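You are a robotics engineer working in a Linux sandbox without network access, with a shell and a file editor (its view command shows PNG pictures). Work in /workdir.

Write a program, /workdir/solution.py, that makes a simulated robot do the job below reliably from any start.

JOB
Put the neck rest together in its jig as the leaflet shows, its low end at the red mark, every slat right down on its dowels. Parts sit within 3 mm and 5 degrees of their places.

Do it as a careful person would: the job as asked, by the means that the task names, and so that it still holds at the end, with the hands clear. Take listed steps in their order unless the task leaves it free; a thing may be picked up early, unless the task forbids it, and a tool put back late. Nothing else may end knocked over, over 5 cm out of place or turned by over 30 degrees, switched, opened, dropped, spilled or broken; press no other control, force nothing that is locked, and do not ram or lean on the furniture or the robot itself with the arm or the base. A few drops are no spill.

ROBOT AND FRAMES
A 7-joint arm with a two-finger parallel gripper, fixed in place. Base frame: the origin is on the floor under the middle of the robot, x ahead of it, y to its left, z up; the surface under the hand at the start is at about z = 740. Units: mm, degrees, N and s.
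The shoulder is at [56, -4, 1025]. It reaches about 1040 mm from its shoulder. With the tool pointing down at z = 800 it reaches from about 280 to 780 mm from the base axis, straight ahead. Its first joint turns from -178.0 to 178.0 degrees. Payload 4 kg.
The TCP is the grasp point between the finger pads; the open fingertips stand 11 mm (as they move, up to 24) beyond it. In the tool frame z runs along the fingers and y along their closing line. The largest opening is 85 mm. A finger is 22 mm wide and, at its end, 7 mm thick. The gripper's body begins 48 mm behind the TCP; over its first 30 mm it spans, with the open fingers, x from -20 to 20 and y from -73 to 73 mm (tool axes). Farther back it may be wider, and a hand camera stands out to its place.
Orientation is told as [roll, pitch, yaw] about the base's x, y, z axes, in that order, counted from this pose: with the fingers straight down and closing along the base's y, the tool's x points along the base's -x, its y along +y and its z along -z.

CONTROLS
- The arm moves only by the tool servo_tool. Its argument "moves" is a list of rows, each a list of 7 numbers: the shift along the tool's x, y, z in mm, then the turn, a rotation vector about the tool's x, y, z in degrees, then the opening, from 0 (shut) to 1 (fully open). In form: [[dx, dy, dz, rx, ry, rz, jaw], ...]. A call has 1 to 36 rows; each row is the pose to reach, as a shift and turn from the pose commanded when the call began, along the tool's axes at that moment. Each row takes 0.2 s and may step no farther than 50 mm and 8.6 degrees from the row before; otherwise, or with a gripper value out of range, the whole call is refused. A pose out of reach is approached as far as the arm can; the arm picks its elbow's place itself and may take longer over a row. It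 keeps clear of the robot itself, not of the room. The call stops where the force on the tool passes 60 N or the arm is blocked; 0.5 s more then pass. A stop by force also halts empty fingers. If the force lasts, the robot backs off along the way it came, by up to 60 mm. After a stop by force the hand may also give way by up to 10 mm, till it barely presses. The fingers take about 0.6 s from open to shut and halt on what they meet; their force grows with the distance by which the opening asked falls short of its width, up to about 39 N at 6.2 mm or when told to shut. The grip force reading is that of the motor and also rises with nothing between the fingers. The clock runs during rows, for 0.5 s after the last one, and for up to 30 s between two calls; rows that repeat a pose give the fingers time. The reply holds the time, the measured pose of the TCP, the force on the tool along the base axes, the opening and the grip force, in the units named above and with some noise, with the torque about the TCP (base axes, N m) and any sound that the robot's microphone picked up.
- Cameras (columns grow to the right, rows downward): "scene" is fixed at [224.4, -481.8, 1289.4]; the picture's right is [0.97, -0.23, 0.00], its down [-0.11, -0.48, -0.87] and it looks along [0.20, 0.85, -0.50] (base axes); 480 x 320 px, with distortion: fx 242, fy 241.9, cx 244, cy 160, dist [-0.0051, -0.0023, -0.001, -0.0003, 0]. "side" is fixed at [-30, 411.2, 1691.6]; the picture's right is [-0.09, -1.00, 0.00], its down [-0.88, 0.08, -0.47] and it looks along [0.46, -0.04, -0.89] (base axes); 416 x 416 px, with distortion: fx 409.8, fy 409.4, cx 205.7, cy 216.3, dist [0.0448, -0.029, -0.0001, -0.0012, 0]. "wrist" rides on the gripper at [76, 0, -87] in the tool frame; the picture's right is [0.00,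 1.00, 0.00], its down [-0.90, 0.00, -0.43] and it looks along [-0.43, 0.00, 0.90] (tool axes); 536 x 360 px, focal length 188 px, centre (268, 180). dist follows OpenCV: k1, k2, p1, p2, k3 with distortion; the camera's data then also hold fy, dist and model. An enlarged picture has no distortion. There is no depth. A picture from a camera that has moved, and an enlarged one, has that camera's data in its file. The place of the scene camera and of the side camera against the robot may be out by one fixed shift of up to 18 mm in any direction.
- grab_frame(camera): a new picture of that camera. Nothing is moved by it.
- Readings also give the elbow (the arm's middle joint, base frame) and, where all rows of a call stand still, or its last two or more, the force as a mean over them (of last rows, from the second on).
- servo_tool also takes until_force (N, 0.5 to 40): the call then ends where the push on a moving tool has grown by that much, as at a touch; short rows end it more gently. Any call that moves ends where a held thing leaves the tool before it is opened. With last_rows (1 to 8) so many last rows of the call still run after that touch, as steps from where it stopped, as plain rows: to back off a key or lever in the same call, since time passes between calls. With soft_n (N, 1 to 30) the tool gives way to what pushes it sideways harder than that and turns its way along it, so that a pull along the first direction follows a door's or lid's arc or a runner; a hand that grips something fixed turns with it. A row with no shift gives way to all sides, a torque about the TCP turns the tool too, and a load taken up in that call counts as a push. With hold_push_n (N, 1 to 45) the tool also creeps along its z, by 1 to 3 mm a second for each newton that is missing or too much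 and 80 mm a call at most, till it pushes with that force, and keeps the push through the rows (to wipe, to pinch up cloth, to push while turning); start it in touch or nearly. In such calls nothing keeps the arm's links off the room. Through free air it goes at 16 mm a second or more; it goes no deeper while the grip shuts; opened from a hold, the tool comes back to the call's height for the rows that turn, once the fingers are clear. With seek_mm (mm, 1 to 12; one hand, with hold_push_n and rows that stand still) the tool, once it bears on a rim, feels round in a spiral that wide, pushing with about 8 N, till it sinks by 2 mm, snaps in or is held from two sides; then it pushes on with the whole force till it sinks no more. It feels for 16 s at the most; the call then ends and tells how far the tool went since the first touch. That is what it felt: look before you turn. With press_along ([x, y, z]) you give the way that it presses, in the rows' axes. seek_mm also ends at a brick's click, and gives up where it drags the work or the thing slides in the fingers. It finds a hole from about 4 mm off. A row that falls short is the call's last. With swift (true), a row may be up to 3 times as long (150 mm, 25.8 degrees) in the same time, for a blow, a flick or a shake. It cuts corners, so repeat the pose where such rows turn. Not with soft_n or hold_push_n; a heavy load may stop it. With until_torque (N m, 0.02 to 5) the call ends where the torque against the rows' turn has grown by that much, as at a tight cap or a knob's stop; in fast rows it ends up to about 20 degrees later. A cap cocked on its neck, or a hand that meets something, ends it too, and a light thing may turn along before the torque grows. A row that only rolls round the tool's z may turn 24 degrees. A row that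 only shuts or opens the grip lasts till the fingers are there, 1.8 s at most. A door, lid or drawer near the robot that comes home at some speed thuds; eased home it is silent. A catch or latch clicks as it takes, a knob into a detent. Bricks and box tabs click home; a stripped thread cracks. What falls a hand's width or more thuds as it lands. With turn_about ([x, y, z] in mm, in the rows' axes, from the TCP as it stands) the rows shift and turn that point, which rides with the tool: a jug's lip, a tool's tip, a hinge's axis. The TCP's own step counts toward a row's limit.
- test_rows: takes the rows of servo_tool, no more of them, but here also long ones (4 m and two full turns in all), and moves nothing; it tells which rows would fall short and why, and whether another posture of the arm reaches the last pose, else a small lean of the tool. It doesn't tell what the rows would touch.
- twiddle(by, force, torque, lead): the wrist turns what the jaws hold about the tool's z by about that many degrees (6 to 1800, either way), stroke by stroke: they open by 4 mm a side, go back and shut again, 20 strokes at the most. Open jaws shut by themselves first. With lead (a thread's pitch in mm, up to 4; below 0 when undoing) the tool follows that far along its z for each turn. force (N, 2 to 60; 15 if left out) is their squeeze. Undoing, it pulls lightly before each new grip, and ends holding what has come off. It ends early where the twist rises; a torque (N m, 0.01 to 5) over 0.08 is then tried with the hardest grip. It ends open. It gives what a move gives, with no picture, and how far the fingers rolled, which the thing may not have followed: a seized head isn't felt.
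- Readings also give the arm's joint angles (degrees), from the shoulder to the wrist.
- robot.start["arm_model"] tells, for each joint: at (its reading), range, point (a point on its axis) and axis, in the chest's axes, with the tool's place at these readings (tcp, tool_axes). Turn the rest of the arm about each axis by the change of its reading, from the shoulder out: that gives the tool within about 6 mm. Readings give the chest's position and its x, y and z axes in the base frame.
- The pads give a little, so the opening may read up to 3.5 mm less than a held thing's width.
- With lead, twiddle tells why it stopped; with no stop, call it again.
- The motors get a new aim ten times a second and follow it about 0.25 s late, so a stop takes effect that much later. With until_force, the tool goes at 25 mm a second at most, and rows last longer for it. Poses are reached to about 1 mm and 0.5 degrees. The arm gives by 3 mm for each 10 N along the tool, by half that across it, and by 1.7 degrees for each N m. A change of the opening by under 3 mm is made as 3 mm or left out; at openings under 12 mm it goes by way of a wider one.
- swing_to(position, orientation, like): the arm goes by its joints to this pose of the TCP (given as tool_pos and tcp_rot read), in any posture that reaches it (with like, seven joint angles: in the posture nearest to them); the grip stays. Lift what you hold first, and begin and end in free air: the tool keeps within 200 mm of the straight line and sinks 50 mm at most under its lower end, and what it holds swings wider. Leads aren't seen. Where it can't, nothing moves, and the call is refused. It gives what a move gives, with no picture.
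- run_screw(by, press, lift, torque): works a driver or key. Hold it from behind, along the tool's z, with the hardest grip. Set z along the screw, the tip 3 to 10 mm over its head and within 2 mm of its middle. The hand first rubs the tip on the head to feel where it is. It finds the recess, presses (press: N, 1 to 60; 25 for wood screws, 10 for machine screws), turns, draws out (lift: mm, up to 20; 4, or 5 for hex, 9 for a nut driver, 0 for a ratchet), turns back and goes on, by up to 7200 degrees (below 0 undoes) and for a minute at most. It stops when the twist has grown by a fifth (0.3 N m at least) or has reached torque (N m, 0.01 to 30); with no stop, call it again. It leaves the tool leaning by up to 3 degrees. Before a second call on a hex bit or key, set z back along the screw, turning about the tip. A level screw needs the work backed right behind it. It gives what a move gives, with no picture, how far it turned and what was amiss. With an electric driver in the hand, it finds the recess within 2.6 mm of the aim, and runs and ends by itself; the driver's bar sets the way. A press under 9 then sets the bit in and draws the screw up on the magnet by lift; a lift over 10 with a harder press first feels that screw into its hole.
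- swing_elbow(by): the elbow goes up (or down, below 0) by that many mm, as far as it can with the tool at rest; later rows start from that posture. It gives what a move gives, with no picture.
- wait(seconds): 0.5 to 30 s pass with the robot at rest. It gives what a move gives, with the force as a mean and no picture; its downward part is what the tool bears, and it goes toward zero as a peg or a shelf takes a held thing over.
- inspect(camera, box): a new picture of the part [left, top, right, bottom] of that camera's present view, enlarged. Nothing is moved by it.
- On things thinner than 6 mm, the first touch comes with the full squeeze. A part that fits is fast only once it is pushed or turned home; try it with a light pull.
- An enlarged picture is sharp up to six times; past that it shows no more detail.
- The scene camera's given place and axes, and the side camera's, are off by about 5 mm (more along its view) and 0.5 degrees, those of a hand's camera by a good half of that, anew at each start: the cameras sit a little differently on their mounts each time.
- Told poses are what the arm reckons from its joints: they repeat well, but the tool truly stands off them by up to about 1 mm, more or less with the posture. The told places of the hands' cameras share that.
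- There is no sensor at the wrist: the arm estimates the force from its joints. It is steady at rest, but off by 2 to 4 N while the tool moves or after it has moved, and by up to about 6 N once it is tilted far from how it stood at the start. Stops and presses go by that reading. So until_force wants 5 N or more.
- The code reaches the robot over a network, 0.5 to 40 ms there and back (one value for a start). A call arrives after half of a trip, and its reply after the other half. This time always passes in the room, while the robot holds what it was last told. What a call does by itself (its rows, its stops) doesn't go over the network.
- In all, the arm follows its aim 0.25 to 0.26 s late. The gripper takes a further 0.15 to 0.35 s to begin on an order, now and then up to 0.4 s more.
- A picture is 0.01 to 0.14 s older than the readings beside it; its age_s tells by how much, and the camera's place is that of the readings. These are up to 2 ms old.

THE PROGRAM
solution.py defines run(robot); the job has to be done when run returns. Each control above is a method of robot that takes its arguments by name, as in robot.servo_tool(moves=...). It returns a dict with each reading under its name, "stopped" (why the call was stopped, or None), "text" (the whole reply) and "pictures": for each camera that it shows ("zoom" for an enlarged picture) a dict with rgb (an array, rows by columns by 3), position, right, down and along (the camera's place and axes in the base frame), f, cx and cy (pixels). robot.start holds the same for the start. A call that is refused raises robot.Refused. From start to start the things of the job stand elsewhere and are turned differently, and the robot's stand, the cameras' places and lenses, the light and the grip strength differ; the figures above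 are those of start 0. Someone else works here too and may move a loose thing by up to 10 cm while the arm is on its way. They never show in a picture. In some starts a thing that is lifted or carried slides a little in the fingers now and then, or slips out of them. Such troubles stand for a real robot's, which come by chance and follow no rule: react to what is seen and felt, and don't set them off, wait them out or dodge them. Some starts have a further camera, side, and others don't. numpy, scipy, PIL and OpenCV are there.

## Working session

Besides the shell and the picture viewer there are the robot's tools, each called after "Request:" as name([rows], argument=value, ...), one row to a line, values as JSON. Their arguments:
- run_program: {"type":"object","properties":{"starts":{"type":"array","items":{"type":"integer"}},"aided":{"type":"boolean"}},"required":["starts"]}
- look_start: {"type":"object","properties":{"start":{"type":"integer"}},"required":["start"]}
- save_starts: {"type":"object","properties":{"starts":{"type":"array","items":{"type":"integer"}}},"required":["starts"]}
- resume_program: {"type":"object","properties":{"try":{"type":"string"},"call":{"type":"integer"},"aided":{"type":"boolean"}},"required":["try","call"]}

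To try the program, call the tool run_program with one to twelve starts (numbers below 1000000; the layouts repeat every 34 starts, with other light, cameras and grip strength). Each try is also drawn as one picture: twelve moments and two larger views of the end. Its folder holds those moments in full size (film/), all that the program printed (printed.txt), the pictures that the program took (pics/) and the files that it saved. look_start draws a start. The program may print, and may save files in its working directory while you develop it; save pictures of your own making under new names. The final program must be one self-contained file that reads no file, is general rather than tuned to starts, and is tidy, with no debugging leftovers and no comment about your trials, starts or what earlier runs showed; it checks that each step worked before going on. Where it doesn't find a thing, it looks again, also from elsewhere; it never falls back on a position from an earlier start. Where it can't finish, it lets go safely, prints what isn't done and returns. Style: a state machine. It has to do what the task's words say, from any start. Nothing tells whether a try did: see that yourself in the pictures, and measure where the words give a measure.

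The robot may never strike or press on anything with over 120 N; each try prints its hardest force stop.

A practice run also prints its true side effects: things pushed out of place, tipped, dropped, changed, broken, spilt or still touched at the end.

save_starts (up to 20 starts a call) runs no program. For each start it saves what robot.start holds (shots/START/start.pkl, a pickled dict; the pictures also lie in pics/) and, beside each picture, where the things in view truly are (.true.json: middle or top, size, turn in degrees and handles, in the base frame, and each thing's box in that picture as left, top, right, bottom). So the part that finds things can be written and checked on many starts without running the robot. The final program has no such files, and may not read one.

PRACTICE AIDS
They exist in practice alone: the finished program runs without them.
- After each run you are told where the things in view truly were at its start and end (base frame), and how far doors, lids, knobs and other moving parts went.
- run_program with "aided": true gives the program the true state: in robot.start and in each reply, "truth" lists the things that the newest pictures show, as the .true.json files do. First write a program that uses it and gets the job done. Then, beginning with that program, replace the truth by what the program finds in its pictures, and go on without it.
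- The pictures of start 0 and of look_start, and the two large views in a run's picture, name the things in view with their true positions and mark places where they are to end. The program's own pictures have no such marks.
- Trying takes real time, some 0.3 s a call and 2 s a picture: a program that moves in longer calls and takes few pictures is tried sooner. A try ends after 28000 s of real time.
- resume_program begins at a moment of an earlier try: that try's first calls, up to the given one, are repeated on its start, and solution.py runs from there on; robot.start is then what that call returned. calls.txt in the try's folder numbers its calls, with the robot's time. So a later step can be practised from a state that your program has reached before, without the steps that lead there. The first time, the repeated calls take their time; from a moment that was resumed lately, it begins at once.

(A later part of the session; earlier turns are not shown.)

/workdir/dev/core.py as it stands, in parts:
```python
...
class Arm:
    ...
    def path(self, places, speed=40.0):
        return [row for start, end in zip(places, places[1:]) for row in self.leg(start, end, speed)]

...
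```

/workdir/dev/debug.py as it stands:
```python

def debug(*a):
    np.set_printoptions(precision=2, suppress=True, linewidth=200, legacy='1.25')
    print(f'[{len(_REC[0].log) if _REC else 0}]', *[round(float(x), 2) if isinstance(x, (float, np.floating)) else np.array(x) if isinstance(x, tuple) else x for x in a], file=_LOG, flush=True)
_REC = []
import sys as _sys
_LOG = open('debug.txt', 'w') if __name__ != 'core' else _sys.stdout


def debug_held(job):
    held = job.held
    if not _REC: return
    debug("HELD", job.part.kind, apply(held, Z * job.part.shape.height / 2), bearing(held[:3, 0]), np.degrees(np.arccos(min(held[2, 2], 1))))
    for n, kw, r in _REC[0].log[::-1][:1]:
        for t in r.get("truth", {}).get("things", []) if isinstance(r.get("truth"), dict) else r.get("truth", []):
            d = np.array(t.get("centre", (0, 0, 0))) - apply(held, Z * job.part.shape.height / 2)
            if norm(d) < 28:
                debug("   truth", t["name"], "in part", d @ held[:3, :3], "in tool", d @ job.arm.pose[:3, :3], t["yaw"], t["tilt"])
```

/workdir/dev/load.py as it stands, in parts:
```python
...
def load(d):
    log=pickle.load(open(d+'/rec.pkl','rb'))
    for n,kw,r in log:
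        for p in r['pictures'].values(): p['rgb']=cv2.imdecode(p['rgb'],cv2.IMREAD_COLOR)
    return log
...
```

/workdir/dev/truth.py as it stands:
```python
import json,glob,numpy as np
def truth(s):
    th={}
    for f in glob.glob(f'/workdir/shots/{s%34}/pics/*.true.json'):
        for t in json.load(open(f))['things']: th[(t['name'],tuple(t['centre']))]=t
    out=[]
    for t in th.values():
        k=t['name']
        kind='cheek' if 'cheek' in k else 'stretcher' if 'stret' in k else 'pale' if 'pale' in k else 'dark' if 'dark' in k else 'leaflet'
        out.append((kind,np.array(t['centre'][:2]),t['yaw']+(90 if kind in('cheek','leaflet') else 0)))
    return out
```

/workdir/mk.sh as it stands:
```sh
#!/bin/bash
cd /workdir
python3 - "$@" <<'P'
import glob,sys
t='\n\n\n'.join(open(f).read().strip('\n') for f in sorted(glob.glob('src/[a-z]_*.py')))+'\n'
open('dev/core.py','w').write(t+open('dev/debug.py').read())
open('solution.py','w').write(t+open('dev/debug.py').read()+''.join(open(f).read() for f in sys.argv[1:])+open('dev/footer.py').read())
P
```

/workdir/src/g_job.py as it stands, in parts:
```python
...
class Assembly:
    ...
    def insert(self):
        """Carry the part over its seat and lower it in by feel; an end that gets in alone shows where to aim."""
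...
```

Request:
run_program(starts=[24,25,28,29])

```text
start 24: the program ran to its end; ended at 484 s after 267 calls; force stops 0; side effects: none; picture: runs/031_start24/film.png
truly, at the start (base frame, mm): notched stretcher middle [336.0, 455.0, 754.0], turned 50.0 degrees; notched stretcher middle [276.0, 459.0, 754.0], turned 45.0 degrees; dowelled cheek middle [147.0, 579.0, 793.0], turned -45.0 degrees; dowelled cheek middle [89.0, 635.0, 793.0], turned -45.0 degrees; pale drilled slat middle [623.0, 218.0, 747.0], turned 44.0 degrees; dark drilled slat middle [706.0, 32.0, 747.0], turned 46.0 degrees; pale drilled slat middle [641.0, 143.0, 747.0], turned 42.0 degrees; pale drilled slat middle [643.0, 53.0, 747.0], turned 43.0 degrees; pale drilled slat middle [277.0, 524.0, 747.0], turned 44.0 degrees; dark drilled slat middle [174.0, 521.0, 747.0], turned -132.0 degrees; pale drilled slat middle [739.0, -45.0, 747.0], turned 58.0 degrees; leaflet middle [694.0, 553.0, 873.0], turned -40.0 degrees
truly, at the end (base frame, mm): notched stretcher middle [491.0, 351.0, 766.0], turned -45.0 degrees; notched stretcher middle [392.0, 252.0, 766.0], turned -45.0 degrees; dowelled cheek middle [513.0, 231.0, 805.0], turned -45.0 degrees; dowelled cheek middle [371.0, 372.0, 805.0], turned -45.0 degrees; pale drilled slat middle [359.0, 219.0, 793.0], turned -45.0 degrees; dark drilled slat middle [387.0, 247.0, 798.0], turned -45.0 degrees; pale drilled slat middle [414.0, 274.0, 807.0], turned -45.0 degrees; pale drilled slat middle [440.0, 299.0, 820.0], turned -45.0 degrees; pale drilled slat middle [466.0, 326.0, 835.0], turned -45.0 degrees; dark drilled slat middle [494.0, 354.0, 847.0], turned 135.0 degrees; pale drilled slat middle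 [524.0, 383.0, 851.0], turned -45.0 degrees

start 25: the program ran to its end; ended at 552 s after 281 calls; force stops 0; side effects: none; picture: runs/031_start25/film.png
truly, at the start (base frame, mm): notched stretcher middle [423.0, 133.0, 754.0], turned -5.0 degrees; notched stretcher middle [470.0, 179.0, 754.0], turned 0.0 degrees; dowelled cheek middle [508.0, 348.0, 793.0], turned -92.0 degrees; dowelled cheek middle [482.0, 412.0, 793.0], turned -99.0 degrees; pale drilled slat middle [515.0, -236.0, 747.0], turned -6.0 degrees; dark drilled slat middle [484.0, -427.0, 747.0], turned -1.0 degrees; pale drilled slat middle [473.0, -301.0, 747.0], turned -2.0 degrees; pale drilled slat middle [491.0, -355.0, 747.0], turned 0.0 degrees; pale drilled slat middle [506.0, 222.0, 747.0], turned 2.0 degrees; dark drilled slat middle [503.0, 290.0, 747.0], turned 0.0 degrees; pale drilled slat middle [481.0, -522.0, 747.0], turned 18.0 degrees; leaflet middle [829.0, -92.0, 873.0], turned -97.0 degrees
truly, at the end (base frame, mm): notched stretcher middle [545.0, -50.0, 766.0], turned -90.0 degrees; notched stretcher middle [405.0, -50.0, 766.0], turned -90.0 degrees; dowelled cheek middle [475.0, 50.0, 805.0], turned -90.0 degrees; dowelled cheek middle [476.0, -150.0, 805.0], turned -90.0 degrees; pale drilled slat middle [359.0, -49.0, 793.0], turned 90.0 degrees; dark drilled slat middle [398.0, -49.0, 798.0], turned -90.0 degrees; pale drilled slat middle [436.0, -49.0, 807.0], turned -90.0 degrees; pale drilled slat middle [473.0, -50.0, 820.0], turned -90.0 degrees; pale drilled slat middle [591.0, -51.0, 851.0], turned -90.0 degrees; dark drilled slat middle [549.0, -50.0, 847.0], turned -90.0 degrees; pale drilled slat middle [510.0,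 -50.0, 835.0], turned -90.0 degrees; leaflet middle [829.0, -92.0, 873.0], turned -97.0 degrees
In state 'approach': the part is no longer where it was seen

start 28: the program ran to its end; ended at 495 s after 271 calls; force stops 0; side effects: none; picture: runs/031_start28/film.png
truly, at the start (base frame, mm): notched stretcher middle [248.0, 491.0, 754.0], turned 47.0 degrees; notched stretcher middle [245.0, 563.0, 754.0], turned 50.0 degrees; dowelled cheek middle [117.0, 659.0, 793.0], turned -44.0 degrees; dowelled cheek middle [22.0, 645.0, 793.0], turned -41.0 degrees; pale drilled slat middle [527.0, 256.0, 747.0], turned 50.0 degrees; dark drilled slat middle [722.0, 173.0, 747.0], turned 43.0 degrees; pale drilled slat middle [544.0, 181.0, 747.0], turned 42.0 degrees; pale drilled slat middle [636.0, 169.0, 747.0], turned 43.0 degrees; pale drilled slat middle [149.0, 543.0, 747.0], turned 45.0 degrees; dark drilled slat middle [133.0, 598.0, 747.0], turned 44.0 degrees; pale drilled slat middle [700.0, 52.0, 747.0], turned 39.0 degrees
truly, at the end (base frame, mm): notched stretcher middle [420.0, 421.0, 766.0], turned 135.0 degrees; notched stretcher middle [321.0, 322.0, 766.0], turned 135.0 degrees; dowelled cheek middle [441.0, 301.0, 805.0], turned -45.0 degrees; dowelled cheek middle [300.0, 442.0, 805.0], turned -45.0 degrees; pale drilled slat middle [288.0, 289.0, 793.0], turned 135.0 degrees; dark drilled slat middle [316.0, 316.0, 798.0], turned 135.0 degrees; pale drilled slat middle [395.0, 396.0, 835.0], turned -45.0 degrees; pale drilled slat middle [343.0, 343.0, 807.0], turned 135.0 degrees; pale drilled slat middle [452.0, 453.0, 851.0], turned 135.0 degrees; dark drilled slat middle [422.0, 424.0, 847.0], turned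 135.0 degrees; pale drilled slat middle [369.0, 370.0, 820.0], turned 135.0 degrees; leaflet middle [559.0, 639.0, 873.0], turned -50.0 degrees

start 29: the program ran to its end; ended at 548 s after 285 calls; force stops 0; side effects: none; picture: runs/031_start29/film.png
truly, at the start (base frame, mm): notched stretcher middle [287.0, 468.0, 754.0], turned 38.0 degrees; notched stretcher middle [236.0, 486.0, 754.0], turned 45.0 degrees; dowelled cheek middle [107.0, 603.0, 793.0], turned -47.0 degrees; dowelled cheek middle [61.0, 683.0, 793.0], turned -45.0 degrees; pale drilled slat middle [522.0, 186.0, 747.0], turned 39.0 degrees; dark drilled slat middle [667.0, 86.0, 747.0], turned 47.0 degrees; pale drilled slat middle [575.0, 149.0, 747.0], turned 46.0 degrees; pale drilled slat middle [675.0, 166.0, 747.0], turned 46.0 degrees; pale drilled slat middle [209.0, 524.0, 747.0], turned 46.0 degrees; dark drilled slat middle [135.0, 563.0, 747.0], turned 45.0 degrees; pale drilled slat middle [699.0, 10.0, 747.0], turned 38.0 degrees
truly, at the end (base frame, mm): notched stretcher middle [456.0, 385.0, 766.0], turned -45.0 degrees; notched stretcher middle [358.0, 286.0, 766.0], turned -45.0 degrees; dowelled cheek middle [478.0, 265.0, 805.0], turned -45.0 degrees; dowelled cheek middle [336.0, 407.0, 805.0], turned -45.0 degrees; pale drilled slat middle [325.0, 253.0, 793.0], turned -45.0 degrees; dark drilled slat middle [460.0, 389.0, 847.0], turned -45.0 degrees; pale drilled slat middle [379.0, 308.0, 807.0], turned -45.0 degrees; pale drilled slat middle [489.0, 418.0, 851.0], turned -45.0 degrees; pale drilled slat middle [432.0, 361.0, 835.0], turned -45.0 degrees; dark drilled slat middle [353.0, 281.0, 798.0], turned -45.0 degrees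; pale drilled slat middle [406.0, 334.0, 820.0], turned -45.0 degrees; leaflet middle [684.0, 555.0, 873.0], turned -34.0 degrees
In state 'approach': the part is no longer where it was seen
```

```bash
cd /workdir && cp solution.py final_031.py && ./mk.sh
```

```text
(no output)
```

View /workdir/runs/031_start25/film.png

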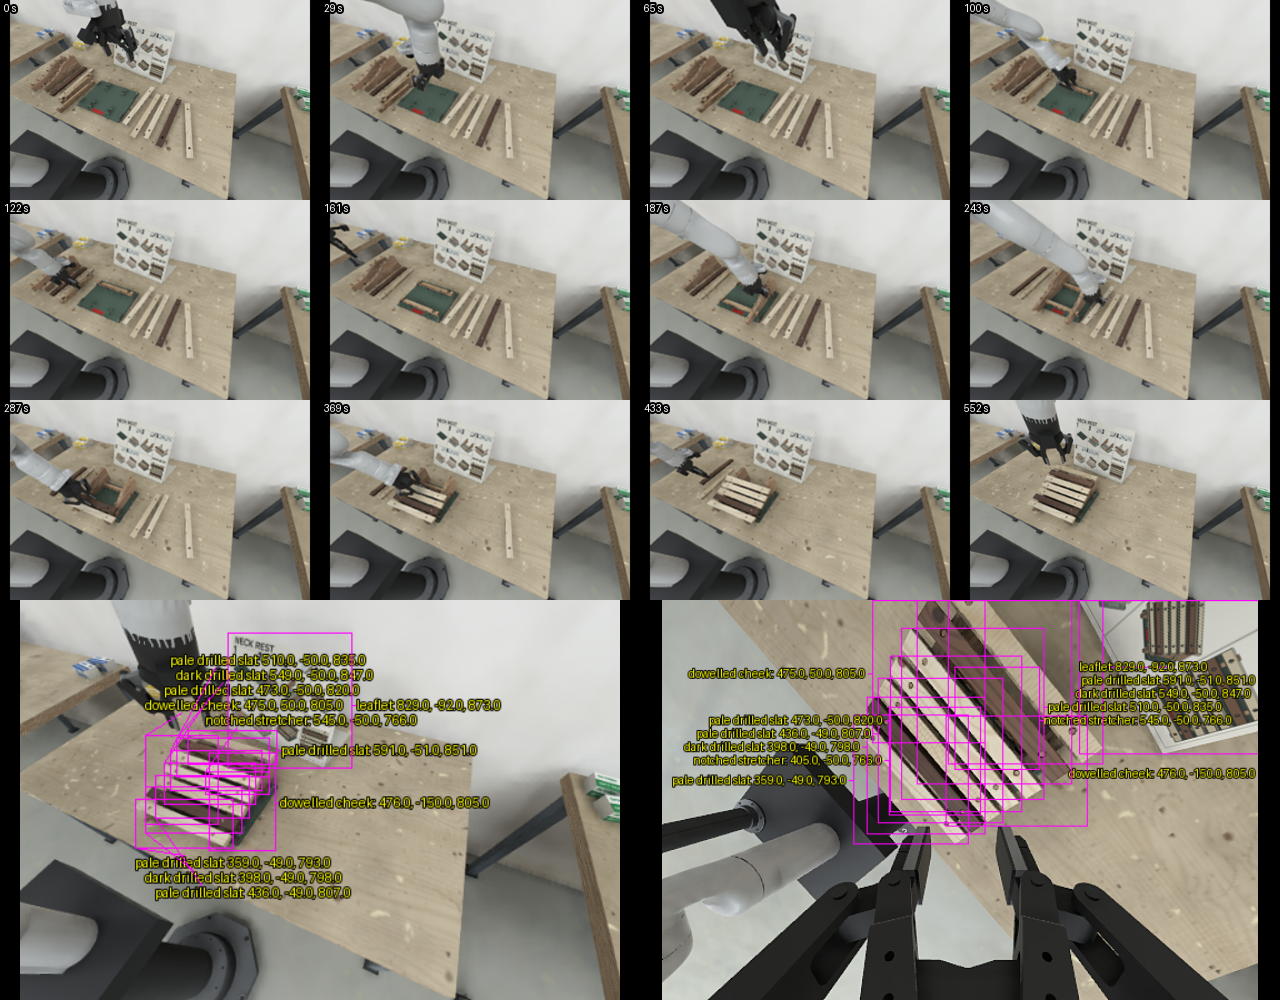

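```bash
cd /workdir && cat dev/leaf.py; ls shots | tr '\n' ' '; ls view; ls runs | tr '\n' ' '; du -sh runs; df -h . | tail -1
```

```text
from load import *
out=[]
for d in sorted(glob.glob('runs/010*')+glob.glob('runs/015*')):
    s=int(d.split('start')[1]); P=pics(load(d))
    vs=[View(p,np.eye(4),o) for p,o in P[:13]]
    j0=find_jig(vs[0],752.)[0]
    best=None
    for v in vs:
        pts=apply(j0,box_corners((230,300),(-200,200),(0,200)))
        if apply(inverse(v.camera),pts)[:,2].min()<30: continue
        px=v.project(pts); H,W=v.open.shape
        q=np.clip(px,0,(W,H)); 
        inside=np.ptp(q,axis=0).prod()/np.ptp(px,axis=0).prod()
        a=np.ptp(q,axis=0).prod()*inside**4
        if best is None or a>best[0]: best=(a,v,q)
    a,v,px=best
    x0,y0=np.maximum(px.min(0)-25,0).astype(int); x1,y1=(px.max(0)+25).astype(int)
    c=(v.levels-20).astype(np.uint8)[y0:y1,x0:x1,::-1]
    c=cv2.resize(c,(400,260),interpolation=cv2.INTER_CUBIC); cv2.putText(c,str(s),(5,20),0,0.7,(0,0,255),2); out.append(c)
out+=[out[0]*0]*(-len(out)%4)
cv2.imwrite('view/a.png',np.vstack([np.hstack(out[i:i+4]) for i in range(0,len(out),4)]))
0 1 10 11 12 13 14 15 16 17 18 19 2 20 21 22 23 24 25 26 27 28 29 3 30 31 32 33 4 5 6 7 8 9 a.png
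b.png
c.png
m.png
003_start0 004_start5 005_start5 006_start5 007_start0 008_start1 008_start6 008_start9 009_start1 010_start34 010_start35 010_start40 010_start43 010_start45 010_start47 010_start48 010_start64 011_start5 012_start5 013_start34 014_start5 015_start10 015_start2 015_start3 015_start4 015_start5 015_start7 016_start10 016_start12 016_start14 016_start2 016_start3 016_start4 016_start5 016_start7 017_start1 017_start26 018_start19 018_start23 019_start19 019_start22 020_start2 020_start22 020_start6 020_start7 021_start2 021_start22 021_start6 021_start7 022_start2 023_start17 023_start2 023_start27 023_start6 023_start7 024_start10 024_start14 024_start17 024_start7 025_start10 026_start10 026_start27 026_start5 027_start10 027_start27 027_start5 028_start10 028_start27 028_start5 029_start10 029_start27 029_start5 030_start11 030_start13 030_start15 030_start16 030_start18 030_start20 030_start21 030_start8 031_start24 031_start25 031_start28 031_start29 3.6G	runs
/dev/vda        252G  5.2G   76G   7% /
```

Request:
run_program(starts=[30,31,32,33,44,39,82,36], aided=true)

```text
start 30: the program ran to its end; ended at 506 s after 274 calls; force stops 0; side effects: none; picture: runs/032_start30/film.png
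truly, at the start (base frame, mm): notched stretcher middle [296.0, 542.0, 754.0], turned 53.0 degrees; notched stretcher middle [31.0, 695.0, 754.0], turned -130.0 degrees; dowelled cheek middle [181.0, 665.0, 793.0], turned -43.0 degrees; dowelled cheek middle [80.0, 636.0, 793.0], turned -47.0 degrees; pale drilled slat middle [582.0, 250.0, 747.0], turned 45.0 degrees; dark drilled slat middle [699.0, 92.0, 747.0], turned -144.0 degrees; pale drilled slat middle [629.0, 189.0, 747.0], turned 46.0 degrees; pale drilled slat middle [621.0, 115.0, 747.0], turned 45.0 degrees; pale drilled slat middle [187.0, 519.0, 747.0], turned 46.0 degrees; dark drilled slat middle [134.0, 553.0, 747.0], turned 45.0 degrees; pale drilled slat middle [746.0, 7.0, 747.0], turned 47.0 degrees
truly, at the end (base frame, mm): notched stretcher middle [456.0, 386.0, 766.0], turned -45.0 degrees; notched stretcher middle [357.0, 287.0, 766.0], turned 135.0 degrees; dowelled cheek middle [336.0, 407.0, 805.0], turned -45.0 degrees; dowelled cheek middle [478.0, 266.0, 805.0], turned -45.0 degrees; pale drilled slat middle [324.0, 254.0, 793.0], turned -45.0 degrees; dark drilled slat middle [352.0, 281.0, 798.0], turned 135.0 degrees; pale drilled slat middle [431.0, 361.0, 835.0], turned -45.0 degrees; pale drilled slat middle [489.0, 418.0, 851.0], turned -45.0 degrees; pale drilled slat middle [405.0, 335.0, 820.0], turned -45.0 degrees; dark drilled slat middle [460.0, 389.0, 847.0], turned -45.0 degrees; pale drilled slat middle [379.0, 309.0, 807.0], turned -45.0 degrees

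start 31: the program ran to its end; ended at 1000 s after 435 calls; force stops 0; side effects: none; picture: runs/032_start31/film.png
truly, at the start (base frame, mm): notched stretcher middle [346.0, 466.0, 754.0], turned 41.0 degrees; notched stretcher middle [344.0, 552.0, 754.0], turned 45.0 degrees; dowelled cheek middle [212.0, 647.0, 793.0], turned -45.0 degrees; dowelled cheek middle [151.0, 695.0, 793.0], turned -60.0 degrees; pale drilled slat middle [635.0, 239.0, 747.0], turned 47.0 degrees; dark drilled slat middle [786.0, 98.0, 747.0], turned 42.0 degrees; pale drilled slat middle [735.0, 242.0, 747.0], turned 44.0 degrees; pale drilled slat middle [766.0, 184.0, 747.0], turned 40.0 degrees; pale drilled slat middle [293.0, 562.0, 747.0], turned 45.0 degrees; dark drilled slat middle [250.0, 609.0, 747.0], turned 49.0 degrees; pale drilled slat middle [845.0, 40.0, 747.0], turned 34.0 degrees
truly, at the end (base frame, mm): notched stretcher middle [562.0, 420.0, 766.0], turned 135.0 degrees; notched stretcher middle [463.0, 321.0, 766.0], turned -45.0 degrees; dowelled cheek middle [583.0, 300.0, 805.0], turned -45.0 degrees; dowelled cheek middle [442.0, 442.0, 805.0], turned -45.0 degrees; pale drilled slat middle [430.0, 288.0, 793.0], turned -45.0 degrees; dark drilled slat middle [566.0, 423.0, 847.0], turned -45.0 degrees; pale drilled slat middle [485.0, 343.0, 807.0], turned -45.0 degrees; pale drilled slat middle [537.0, 395.0, 835.0], turned -45.0 degrees; pale drilled slat middle [511.0, 369.0, 820.0], turned -45.0 degrees; dark drilled slat middle [458.0, 316.0, 798.0], turned -45.0 degrees; pale drilled slat middle [595.0, 452.0, 851.0], turned -45.0 degrees
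In state 'insert': the part slipped out of the fingers
In state 'insert': the part slipped out of the fingers
In state 'insert': a move fell short
In state 'insert': the part slipped out of the fingers

start 32: the program ran to its end; ended at 554 s after 274 calls; force stops 0; side effects: none; picture: runs/032_start32/film.png
truly, at the start (base frame, mm): notched stretcher middle [328.0, 444.0, 754.0], turned 45.0 degrees; notched stretcher middle [305.0, 469.0, 754.0], turned 44.0 degrees; dowelled cheek middle [222.0, 632.0, 793.0], turned -42.0 degrees; dowelled cheek middle [148.0, 661.0, 793.0], turned -38.0 degrees; pale drilled slat middle [596.0, 208.0, 747.0], turned 43.0 degrees; dark drilled slat middle [766.0, 91.0, 747.0], turned 46.0 degrees; pale drilled slat middle [622.0, 150.0, 747.0], turned 44.0 degrees; pale drilled slat middle [711.0, 119.0, 747.0], turned 45.0 degrees; pale drilled slat middle [276.0, 540.0, 747.0], turned 43.0 degrees; dark drilled slat middle [233.0, 573.0, 747.0], turned 45.0 degrees; pale drilled slat middle [858.0, 81.0, 747.0], turned 50.0 degrees
truly, at the end (base frame, mm): notched stretcher middle [527.0, 385.0, 766.0], turned -45.0 degrees; notched stretcher middle [428.0, 286.0, 766.0], turned -45.0 degrees; dowelled cheek middle [548.0, 265.0, 805.0], turned -45.0 degrees; dowelled cheek middle [406.0, 406.0, 805.0], turned -45.0 degrees; pale drilled slat middle [395.0, 253.0, 793.0], turned -45.0 degrees; dark drilled slat middle [530.0, 388.0, 847.0], turned -45.0 degrees; pale drilled slat middle [449.0, 308.0, 807.0], turned -45.0 degrees; pale drilled slat middle [501.0, 360.0, 835.0], turned -45.0 degrees; pale drilled slat middle [475.0, 334.0, 820.0], turned -45.0 degrees; dark drilled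 slat middle [422.0, 281.0, 798.0], turned -45.0 degrees; pale drilled slat middle [559.0, 418.0, 851.0], turned -45.0 degrees
In state 'insert': a move fell short

start 33: the program ran to its end; ended at 503 s after 274 calls; force stops 0; side effects: none; picture: runs/032_start33/film.png
truly, at the start (base frame, mm): notched stretcher middle [447.0, 79.0, 754.0], turned 8.0 degrees; notched stretcher middle [470.0, 129.0, 754.0], turned 0.0 degrees; dowelled cheek middle [465.0, 288.0, 793.0], turned -92.0 degrees; dowelled cheek middle [542.0, 386.0, 793.0], turned -106.0 degrees; pale drilled slat middle [462.0, -281.0, 747.0], turned -3.0 degrees; dark drilled slat middle [500.0, -470.0, 747.0], turned -3.0 degrees; pale drilled slat middle [475.0, -349.0, 747.0], turned 4.0 degrees; pale drilled slat middle [454.0, -405.0, 747.0], turned -1.0 degrees; pale drilled slat middle [601.0, 178.0, 747.0], turned 3.0 degrees; dark drilled slat middle [470.0, 241.0, 747.0], turned 0.0 degrees; pale drilled slat middle [471.0, -554.0, 747.0], turned 8.0 degrees
truly, at the end (base frame, mm): notched stretcher middle [545.0, -100.0, 766.0], turned -90.0 degrees; notched stretcher middle [405.0, -100.0, 766.0], turned -90.0 degrees; dowelled cheek middle [474.0, -200.0, 805.0], turned -90.0 degrees; dowelled cheek middle [474.0, 0.0, 805.0], turned -90.0 degrees; pale drilled slat middle [358.0, -100.0, 793.0], turned -90.0 degrees; dark drilled slat middle [397.0, -99.0, 798.0], turned -90.0 degrees; pale drilled slat middle [435.0, -100.0, 807.0], turned 90.0 degrees; pale drilled slat middle [472.0, -100.0, 820.0], turned 90.0 degrees; pale drilled slat middle [590.0, -100.0, 851.0], turned -90.0 degrees; dark drilled slat middle [548.0, -100.0, 847.0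], turned -90.0 degrees; pale drilled slat middle [509.0, -100.0, 835.0], turned 90.0 degrees

start 44: the program ran to its end; ended at 509 s after 270 calls; force stops 0; side effects: none; picture: runs/032_start44/film.png
truly, at the start (base frame, mm): notched stretcher middle [419.0, 29.0, 754.0], turned -3.0 degrees; notched stretcher middle [487.0, 78.0, 754.0], turned -3.0 degrees; dowelled cheek middle [470.0, 245.0, 793.0], turned -87.0 degrees; dowelled cheek middle [471.0, 339.0, 793.0], turned -98.0 degrees; pale drilled slat middle [502.0, -326.0, 747.0], turned -167.0 degrees; dark drilled slat middle [510.0, -544.0, 747.0], turned -6.0 degrees; pale drilled slat middle [534.0, -410.0, 747.0], turned 0.0 degrees; pale drilled slat middle [498.0, -457.0, 747.0], turned -1.0 degrees; pale drilled slat middle [474.0, 126.0, 747.0], turned 1.0 degrees; dark drilled slat middle [443.0, 189.0, 747.0], turned -177.0 degrees; pale drilled slat middle [433.0, -618.0, 747.0], turned 2.0 degrees; leaflet middle [796.0, -123.0, 873.0], turned -100.0 degrees
truly, at the end (base frame, mm): notched stretcher middle [545.0, -150.0, 766.0], turned -90.0 degrees; notched stretcher middle [405.0, -150.0, 766.0], turned -90.0 degrees; dowelled cheek middle [475.0, -50.0, 805.0], turned -90.0 degrees; dowelled cheek middle [476.0, -250.0, 805.0], turned -90.0 degrees; pale drilled slat middle [359.0, -150.0, 793.0], turned 90.0 degrees; dark drilled slat middle [398.0, -150.0, 798.0], turned 90.0 degrees; pale drilled slat middle [473.0, -150.0, 820.0], turned 90.0 degrees; pale drilled slat middle [510.0, -150.0, 835.0], turned 90.0 degrees; pale drilled slat middle [591.0, -149.0, 851.0], turned -90.0 degrees; dark drilled slat middle [550.0, -149.0, 847.0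], turned 90.0 degrees; pale drilled slat middle [436.0, -150.0, 807.0], turned 90.0 degrees; leaflet middle [796.0, -123.0, 873.0], turned -100.0 degrees

start 39: the program ran to its end; ended at 500 s after 271 calls; force stops 0; side effects: none; picture: runs/032_start39/film.png
truly, at the start (base frame, mm): notched stretcher middle [430.0, 16.0, 754.0], turned 0.0 degrees; notched stretcher middle [435.0, 69.0, 754.0], turned -1.0 degrees; dowelled cheek middle [425.0, 240.0, 793.0], turned -88.0 degrees; dowelled cheek middle [461.0, 314.0, 793.0], turned -84.0 degrees; pale drilled slat middle [429.0, -333.0, 747.0], turned -4.0 degrees; dark drilled slat middle [437.0, -515.0, 747.0], turned 178.0 degrees; pale drilled slat middle [499.0, -406.0, 747.0], turned 2.0 degrees; pale drilled slat middle [470.0, -458.0, 747.0], turned 0.0 degrees; pale drilled slat middle [457.0, 128.0, 747.0], turned -2.0 degrees; dark drilled slat middle [470.0, 191.0, 747.0], turned 0.0 degrees; pale drilled slat middle [433.0, -628.0, 747.0], turned 20.0 degrees
truly, at the end (base frame, mm): notched stretcher middle [545.0, -150.0, 766.0], turned -90.0 degrees; notched stretcher middle [405.0, -150.0, 766.0], turned -90.0 degrees; dowelled cheek middle [476.0, -50.0, 805.0], turned -90.0 degrees; dowelled cheek middle [476.0, -250.0, 805.0], turned -90.0 degrees; pale drilled slat middle [359.0, -150.0, 793.0], turned -90.0 degrees; dark drilled slat middle [398.0, -149.0, 798.0], turned -90.0 degrees; pale drilled slat middle [436.0, -150.0, 807.0], turned 90.0 degrees; pale drilled slat middle [473.0, -150.0, 820.0], turned 90.0 degrees; pale drilled slat middle [510.0, -150.0, 835.0], turned 90.0 degrees; dark drilled slat middle [550.0, -150.0, 847.0],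 turned -90.0 degrees; pale drilled slat middle [591.0, -150.0, 851.0], turned -90.0 degrees

start 82: the program ran to its end; ended at 653 s after 313 calls; force stops 0; side effects: none; picture: runs/032_start82/film.png
truly, at the start (base frame, mm): notched stretcher middle [420.0, 70.0, 754.0], turned 3.0 degrees; notched stretcher middle [470.0, 129.0, 754.0], turned 0.0 degrees; dowelled cheek middle [477.0, 300.0, 793.0], turned -90.0 degrees; dowelled cheek middle [567.0, 340.0, 793.0], turned -92.0 degrees; pale drilled slat middle [540.0, -296.0, 747.0], turned 0.0 degrees; dark drilled slat middle [484.0, -473.0, 747.0], turned 3.0 degrees; pale drilled slat middle [477.0, -347.0, 747.0], turned -2.0 degrees; pale drilled slat middle [502.0, -412.0, 747.0], turned 176.0 degrees; pale drilled slat middle [523.0, 171.0, 747.0], turned -179.0 degrees; dark drilled slat middle [537.0, 255.0, 747.0], turned -2.0 degrees; pale drilled slat middle [503.0, -554.0, 747.0], turned 11.0 degrees
truly, at the end (base frame, mm): notched stretcher middle [545.0, -100.0, 766.0], turned -90.0 degrees; notched stretcher middle [405.0, -100.0, 766.0], turned -90.0 degrees; dowelled cheek middle [475.0, -200.0, 805.0], turned -90.0 degrees; dowelled cheek middle [475.0, 0.0, 805.0], turned -90.0 degrees; pale drilled slat middle [358.0, -100.0, 793.0], turned 90.0 degrees; dark drilled slat middle [397.0, -100.0, 798.0], turned -90.0 degrees; pale drilled slat middle [436.0, -100.0, 807.0], turned 90.0 degrees; pale drilled slat middle [473.0, -100.0, 820.0], turned 90.0 degrees; pale drilled slat middle [591.0, -99.0, 851.0], turned 90.0 degrees; dark drilled slat middle [549.0, -99.0, 847.0], turned -90.0 degrees; pale drilled slat middle [510.0, -99.0, 835.0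], turned 90.0 degrees
In state 'approach': the part is no longer where it was seen
In state 'insert': the part slipped out of the fingers
In state 'insert': the part slipped out of the fingers

start 36: the program ran to its end; ended at 622 s after 300 calls; force stops 0; side effects: none; picture: runs/032_start36/film.png
truly, at the start (base frame, mm): notched stretcher middle [296.0, 485.0, 754.0], turned 50.0 degrees; notched stretcher middle [241.0, 494.0, 754.0], turned 45.0 degrees; dowelled cheek middle [136.0, 617.0, 793.0], turned -44.0 degrees; dowelled cheek middle [69.0, 679.0, 793.0], turned -61.0 degrees; pale drilled slat middle [510.0, 182.0, 747.0], turned 36.0 degrees; dark drilled slat middle [705.0, 108.0, 747.0], turned 37.0 degrees; pale drilled slat middle [579.0, 156.0, 747.0], turned 45.0 degrees; pale drilled slat middle [589.0, 94.0, 747.0], turned 43.0 degrees; pale drilled slat middle [259.0, 588.0, 747.0], turned 50.0 degrees; dark drilled slat middle [168.0, 585.0, 747.0], turned 45.0 degrees; pale drilled slat middle [719.0, -8.0, 747.0], turned -124.0 degrees; leaflet middle [678.0, 558.0, 873.0], turned -45.0 degrees
truly, at the end (base frame, mm): notched stretcher middle [456.0, 385.0, 766.0], turned -45.0 degrees; notched stretcher middle [357.0, 286.0, 766.0], turned -45.0 degrees; dowelled cheek middle [478.0, 266.0, 805.0], turned -45.0 degrees; dowelled cheek middle [336.0, 406.0, 805.0], turned -45.0 degrees; pale drilled slat middle [324.0, 253.0, 793.0], turned -45.0 degrees; dark drilled slat middle [352.0, 281.0, 798.0], turned -45.0 degrees; pale drilled slat middle [379.0, 308.0, 807.0], turned -45.0 degrees; pale drilled slat middle [431.0, 360.0, 835.0], turned -45.0 degrees; pale drilled slat middle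 [405.0, 334.0, 820.0], turned -45.0 degrees; dark drilled slat middle [459.0, 388.0, 847.0], turned -45.0 degrees; pale drilled slat middle [488.0, 418.0, 851.0], turned 135.0 degrees; leaflet middle [678.0, 558.0, 873.0], turned -45.0 degrees
In state 'approach': the part is no longer where it was seen
In state 'insert': a move fell short
```

```bash
cd /workdir && cat dev/load.py dev/d.sh; grep -h -B6 -A3 "TROUBLE insert a move" runs/032*/debug.txt | cut -c1-420
```

```text
import sys,pickle,glob,re,numpy as np,cv2
sys.path.insert(0,'/workdir/dev')
from core import *
from truth import truth
np.set_printoptions(precision=2,suppress=True,linewidth=200)
def load(d):
    log=pickle.load(open(d+'/rec.pkl','rb'))
    for n,kw,r in log:
        for p in r['pictures'].values(): p['rgb']=cv2.imdecode(p['rgb'],cv2.IMREAD_COLOR)
    return log
def pics(log):
    out=[];op=85
    for n,kw,r in log:
        op=r.get('gripper_width',op)
        if n in('inspect','grab_frame'):
            out.append((list(r['pictures'].values())[0],op))
    return out
def calib(d):
    t=open(d+'/debug.txt').read() if glob.glob(d+'/debug.txt') else open(d+'/printed.txt').read()
    m=re.search(r'jig \[(.*?)\] (\S+) \[(.*?)\]',t)
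    return level_pose(*map(float,m[1].split()),float(m[2])),nudge(np.array(list(map(float,m[3].split()))))
def true_parts(s):
    return [Part(k,level_pose(*xy,740,yaw)) for k,xy,yaw in truth(s) if k!='leaflet']
def draw(view,items,scale=2,colour=(0,255,0)):
    img=np.clip(np.exp(view.colour)-20,0,255).astype(np.uint8)[...,::-1]
    img=cv2.resize(img,None,fx=scale,fy=scale,interpolation=cv2.INTER_CUBIC)
    for it in items:
        shape,place=it[:2]; c=it[2] if len(it)>2 else colour
        e=Edges(view,shape,place,1)
        for p in e.pixels: cv2.circle(img,tuple(np.round(((p+.5)*scale-.5)*16).astype(int).tolist()),12,c,-1,cv2.LINE_AA,4)
    return img
def case(f):
    d=f.rsplit('/',1)[0]
    if d not in _logs: _logs.clear(); _logs[d]=load(d)
    log=_logs[d]; jig,m=calib(d)
    ids,kind,near,level,known,res=pickle.load(open(f,'rb'))
    vs=[View(list(log[i][2]['pictures'].values())[0],m,40) for i in ids]
    class R: start=log[0][2]
    arm=Arm(R); b=Bench(arm,jig); known=[Part(*k) for k in known]
    for p in known[1:]:
        k=[i for i,(kk,pl) in enumerate(STEPS) if norm(Part(kk,jig@pl).middle-p.middle)<4]
        if k: b.placed[k[0]]=p
        else: b.loose.append(p)
    T=[t for i in ids for t in log[i][2].get('truth',[])]
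    return vs,kind,near,level,known,res,b,T
_logs={}
#!/bin/bash
grep -v -E "confirm|   flat|review|survey|approach|\] down|\] shut|jig0|elbow|rediscover" runs/$1/debug.txt | cut -c1-${2:-190}
[132] HELD stretcher [463.16 321.54 795.76] -44.96 0.63
[132]    truth notched stretcher in part [ 0.27 -0.49  0.23] in tool [ 0.33  0.49 -0.14] -45.0 0
[134] insert True [-0.86  0.6   3.95  0.3  -0.12  0.08] [-2.4, -1.6, -0.6] [71.6, 49.7, 36.0, 92.6, -11.7, 44.8, -82.9]
[135] ends [-0.44  0.47  1.98] [-0.47  0.73  6.02] -1.03 0.57
[136] jiggled [-0.76  0.92 -1.38  1.07 -1.25  1.22] [10.7, -2.6, 5.7] None
[137] ends [-1.21 -1.24 -1.52] [-1.25  3.06 -1.35] 1.21 0.57
[139] TROUBLE insert a move fell short time: 382.2 | tool_pos: [446.6, 329.5, 813.7] | tcp_rot: [0.3, 18.3, 137.1] | contact_force: [-1.6, -1.4, -0.9] | mean force: [-1.84, -1.45, -0.47] | moment: [0.22, 0.03, 0.05] | gripper_width: 25.4 | grasp_force: 0.1 | joint angles: [73.0, 47.1, 36.2, 93.4, -10.1, 46.1, -82.4] | elbow: [156.9, 295.0, 1309.1] | joints allow a turn about the tool's z of: [130.0, -310.0] | chest p
[142] elbow [73.8, 43.4, 37.7, 91.6, -8.4, 51.3, -82.4] [65.5, 40.7, 23.2, 91.2, 4.5, 51.0, -93.2]
[148] in place stretcher [ 0.39 -0.2  -0.    0.   -0.   -0.03] 0.41
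[148] in place pale [ 0.09  0.4   0.    0.    0.   -0.02] 0.57
--
[83] HELD cheek [548.1  265.71 851.23] 44.79 0.0
[83]    truth dowelled cheek in part [ 0.14 -1.14  0.77] in tool [ 0.37  1.13 -0.69] -45.0 0
[85] insert True [ 0.4   0.33 11.99 -0.15  0.2  -0.08] [-0.6, -0.3, -0.5] [19.1, 40.5, -10.3, 97.0, 2.1, 26.1, 17.3]
[86] ends [ 0.46  0.19 11.74] [ 0.46  0.47 12.16] -0.08 0.43
[87] jiggled [-0.16  1.32 -1.33 -1.48 -0.78 -0.92] [9.2, -9.9, 5.6] None
[88] ends [-0.38  2.93 -2.05] [-0.41 -0.27 -0.38] 0.31 0.44
[90] TROUBLE insert a move fell short time: 191.8 | tool_pos: [550.5, 286.3, 870.0] | tcp_rot: [0.1, 18.3, -136.2] | contact_force: [1.9, -0.8, -1.6] | mean force: [1.74, -0.83, -1.64] | moment: [0.36, 0.15, 0.11] | gripper_width: 28.3 | grasp_force: 0.1 | joint angles: [21.0, 35.0, -9.8, 96.7, 1.6, 30.9, 14.4] | elbow: [286.9, 81.1, 1369.9] | joints allow a turn about the tool's z of: [240.0, -210.0] | chest positio
[98] in place pale [-1.16  0.64 -0.    0.    0.   -0.03] 0.56
[98] in place stretcher [ 0.15  0.76 -0.    0.   -0.   -0.  ] 0.45
[98] in place stretcher [-0.09  0.47 -0.    0.   -0.   -0.07] 0.53
--
[125] HELD cheek [333.24 404.72 850.57] 44.79 0.66
[125]    truth dowelled cheek in part [0.02 0.36 0.43] in tool [ 0.16 -0.36 -0.4 ] -45.0 0
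[127] insert True [ 0.47 -0.07 11.54 -0.01 -0.01  0.03] [0.7, -0.2, -0.3] [50.8, 34.7, -10.3, 110.8, 32.0, 19.8, -42.1]
[128] ends [ 0.46 -0.03 11.54] [ 0.46 -0.11 11.56] 0.02 0.46
[129] jiggled [ 0.95  0.09 -1.72  0.45 -1.5  -1.01] [12.8, 2.0, 4.4] None
[130] ends [ 0.43  1.87 -2.78] [ 0.39 -1.67 -0.07] 0.72 0.42
[132] TROUBLE insert a move fell short time: 305.0 | tool_pos: [340.1, 415.8, 868.5] | tcp_rot: [-0.5, 18.9, -136.6] | contact_force: [0.5, -1.1, -1.1] | mean force: [0.56, -1.18, -1.19] | moment: [0.34, 0.08, 0.02] | gripper_width: 28.1 | grasp_force: 0.2 | joint angles: [49.1, 28.6, -13.1, 110.6, 26.4, 25.3, -38.6] | elbow: [195.0, 148.1, 1394.9] | joints allow a turn about the tool's z of: [220.0, -250.0] | chest 
[139] in place pale [-0.54  0.74 -0.   -0.    0.    0.5 ] 0.19
[139] in place cheek [-0.74 -0.36  0.    0.   -0.    0.05] 0.27
[139] in place pale [ 0.02 -0.54 -0.    0.   -0.   -0.14] 0.3
```

```bash
cd /workdir && cat dev/calls.py; python3 dev/calls.py runs/032_start32 84 92 j | cut -c1-330; python3 - <<'E'
import sys; sys.path.insert(0,'dev')
from load import *
for d,i in (('runs/032_start32',89),('runs/032_start36',131),('runs/032_start31',138)):
    log=load(d)
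    for k in (i-1,i):
        n,kw,r=log[k]; print(n,np.round(kw.get('moves'),1)[[0,-1]],len(kw['moves'])); print(r['text'][:900].replace('\n',' | '))
E
```

```text
import sys,pickle,numpy as np
np.set_printoptions(precision=2,suppress=True,linewidth=220)
log=pickle.load(open(sys.argv[1]+'/rec.pkl','rb'))
for i in range(int(sys.argv[2]),min(int(sys.argv[3]),len(log))):
    n,kw,r=log[i]
    if 'tool_pos' in r:
        print(i+1,n,r['time'],len(kw.get('moves',[])),np.array(kw.get('moves',[[0]])[-1]),{k:v for k,v in kw.items() if k!='moves'},r['tool_pos'],r['tcp_rot'],r['contact_force'],r['gripper_width'],r['grasp_force'],r['stopped'],*([r['joint angles']] if len(sys.argv)>4 else []))
    else: print(i+1,n,{k:v for k,v in kw.items() if k!='moves'},r['text'][:150] if n=='test_rows' else '')
85 servo_tool 169.2 16 [-10.69   0.21  34.61  -0.07  -0.1   -0.22   0.  ] {'until_force': 10} [561.6, 278.0, 823.3] [-0.1, 17.8, -135.0] [-0.6, -0.3, -0.5] 19.9 32.6 stopped in row 13: the force on the tool changed by as much as was asked; the commanded pose now lies on the row's line, as far along as the tool got [19.1, 40.5, -
86 inspect {'camera': 'wrist', 'box': [104, 0, 426, 216]} 
87 servo_tool 187.3 6 [0. 0. 0. 0. 0. 0. 0.] {'hold_push_n': 10, 'press_along': [-0.3076570695989286, 0.004303241563526491, 0.9515600934158878], 'seek_mm': 5} [559.0, 278.4, 810.3] [1.3, 18.7, -135.4] [9.2, -9.9, 5.6] 19.9 33.2 None [21.1, 41.0, -8.5, 99.5, 2.9, 21.6, 15.2]
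88 inspect {'camera': 'wrist', 'box': [104, 0, 426, 216]} 
89 servo_tool 189.7 4 [0.   0.   0.   0.   0.   0.   0.33] {} [559.3, 278.9, 810.3] [1.2, 18.7, -135.3] [1.6, -2.2, 0.4] 28.3 0.1 None [21.0, 41.0, -8.6, 99.4, 2.9, 21.7, 15.3]
90 servo_tool 191.8 8 [ 20.84   0.   -61.57   0.     0.     0.     0.33] {} [550.5, 286.3, 870.0] [0.1, 18.3, -136.2] [1.9, -0.8, -1.6] 28.3 0.1 None [21.0, 35.0, -9.8, 96.7, 1.6, 30.9, 14.4]
91 servo_tool 193.3 4 [0.   0.   0.   0.   0.   0.   0.43] {} [550.5, 286.3, 870.0] [0.1, 18.3, -136.2] [1.8, -0.7, -1.7] 36.5 0.0 None [21.0, 35.0, -9.8, 96.7, 1.6, 30.9, 14.4]
92 servo_tool 194.7 4 [ 12.56   0.   -37.98   0.     0.     0.     0.43] {} [550.5, 286.2, 910.8] [0.1, 18.4, -136.2] [-0.2, -1.9, -1.8] 36.5 0.1 None [20.6, 31.6, -10.3, 93.9, 1.3, 37.0, 14.3]
servo_tool [[0.  0.  0.  0.  0.  0.  0.3]
 [0.  0.  0.  0.  0.  0.  0.3]] 4
time: 189.7 | tool_pos: [559.3, 278.9, 810.3] | tcp_rot: [1.2, 18.7, -135.3] | contact_force: [1.6, -2.2, 0.4] | mean force: [1.54, -2.16, 0.45] | moment: [0.36, 0.12, 0.1] | gripper_width: 28.3 | grasp_force: 0.1 | joint angles: [21.0, 41.0, -8.6, 99.4, 2.9, 21.7, 15.3] | elbow: [318.9, 94.1, 1343.0] | joints allow a turn about the tool's z of: [250.0, -210.0] | chest position: [-0.1, -0.0, 1024.8] | chest axes: [[1.0, 0.0, 0.0], [0.0, 1.0, 0.0], [0.0, 0.0, 1.0]]
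servo_tool [[  2.4   0.   -7.1   0.    0.    0.    0.3]
 [ 20.8   0.  -61.6   0.    0.    0.    0.3]] 8
time: 191.8 | tool_pos: [550.5, 286.3, 870.0] | tcp_rot: [0.1, 18.3, -136.2] | contact_force: [1.9, -0.8, -1.6] | mean force: [1.74, -0.83, -1.64] | moment: [0.36, 0.15, 0.11] | gripper_width: 28.3 | grasp_force: 0.1 | joint angles: [21.0, 35.0, -9.8, 96.7, 1.6, 30.9, 14.4] | elbow: [286.9, 81.1, 1369.9] | joints allow a turn about the tool's z of: [240.0, -210.0] | chest position: [-0.1, -0.0, 1024.8] | chest axes: [[1.0, 0.0, 0.0], [0.0, 1.0, 0.0], [0.0, 0.0, 1.0]]
servo_tool [[0.  0.  0.  0.  0.  0.  0.3]
 [0.  0.  0.  0.  0.  0.  0.3]] 4
time: 302.9 | tool_pos: [348.4, 418.6, 808.9] | tcp_rot: [-0.1, 19.8, -136.0] | contact_force: [-0.8, -1.1, 0.9] | mean force: [-0.71, -1.13, 0.92] | moment: [0.19, 0.04, -0.01] | gripper_width: 28.4 | grasp_force: 0.0 | joint angles: [54.8, 35.4, -4.7, 113.3, 32.0, 14.1, -44.1] | elbow: [203.9, 196.0, 1368.1] | joints allow a turn about the tool's z of: [220.0, -250.0] | chest position: [-0.2, 0.0, 1024.7] | chest axes: [[1.0, 0.0, 0.0], [0.0, 1.0, 0.0], [0.0, 0.0, 1.0]]
servo_tool [[  2.5   0.   -7.1   0.    0.   -0.    0.3]
 [ 22.   -0.  -61.2  -0.    0.   -0.    0.3]] 8
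time: 305.0 | tool_pos: [340.1, 415.8, 868.5] | tcp_rot: [-0.5, 18.9, -136.6] | contact_force: [0.5, -1.1, -1.1] | mean force: [0.56, -1.18, -1.19] | moment: [0.34, 0.08, 0.02] | gripper_width: 28.1 | grasp_force: 0.2 | joint angles: [49.1, 28.6, -13.1, 110.6, 26.4, 25.3, -38.6] | elbow: [195.0, 148.1, 1394.9] | joints allow a turn about the tool's z of: [220.0, -250.0] | chest position: [-0.2, 0.0, 1024.7] | chest axes: [[1.0, 0.0, 0.0], [0.0, 1.0, 0.0], [0.0, 0.0, 1.0]]
servo_tool [[0.  0.  0.  0.  0.  0.  0.3]
 [0.  0.  0.  0.  0.  0.  0.3]] 4
time: 380.7 | tool_pos: [457.1, 327.6, 789.2] | tcp_rot: [-0.9, 18.4, 135.7] | contact_force: [-1.0, 0.4, -1.1] | mean force: [-0.78, 0.28, -0.8] | moment: [0.05, -0.05, -0.21] | gripper_width: 25.4 | grasp_force: 0.0 | joint angles: [71.6, 49.6, 35.4, 94.0, -11.6, 42.3, -82.6] | elbow: [168.2, 304.0, 1295.0] | joints allow a turn about the tool's z of: [130.0, -310.0] | chest position: [-0.0, 0.0, 1024.9] | chest axes: [[1.0, 0.0, 0.0], [0.0, 1.0, 0.0], [0.0, 0.0, 1.0]]
servo_tool [[  2.7  -0.   -8.1   0.    0.   -0.    0.3]
 [  9.2  -0.  -27.5   0.   -0.   -0.    0.3]] 5
time: 382.2 | tool_pos: [446.6, 329.5, 813.7] | tcp_rot: [0.3, 18.3, 137.1] | contact_force: [-1.6, -1.4, -0.9] | mean force: [-1.84, -1.45, -0.47] | moment: [0.22, 0.03, 0.05] | gripper_width: 25.4 | grasp_force: 0.1 | joint angles: [73.0, 47.1, 36.2, 93.4, -10.1, 46.1, -82.4] | elbow: [156.9, 295.0, 1309.1] | joints allow a turn about the tool's z of: [130.0, -310.0] | chest position: [-0.0, 0.0, 1024.9] | chest axes: [[1.0, 0.0, 0.0], [0.0, 1.0, 0.0], [0.0, 0.0, 1.0]]
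```

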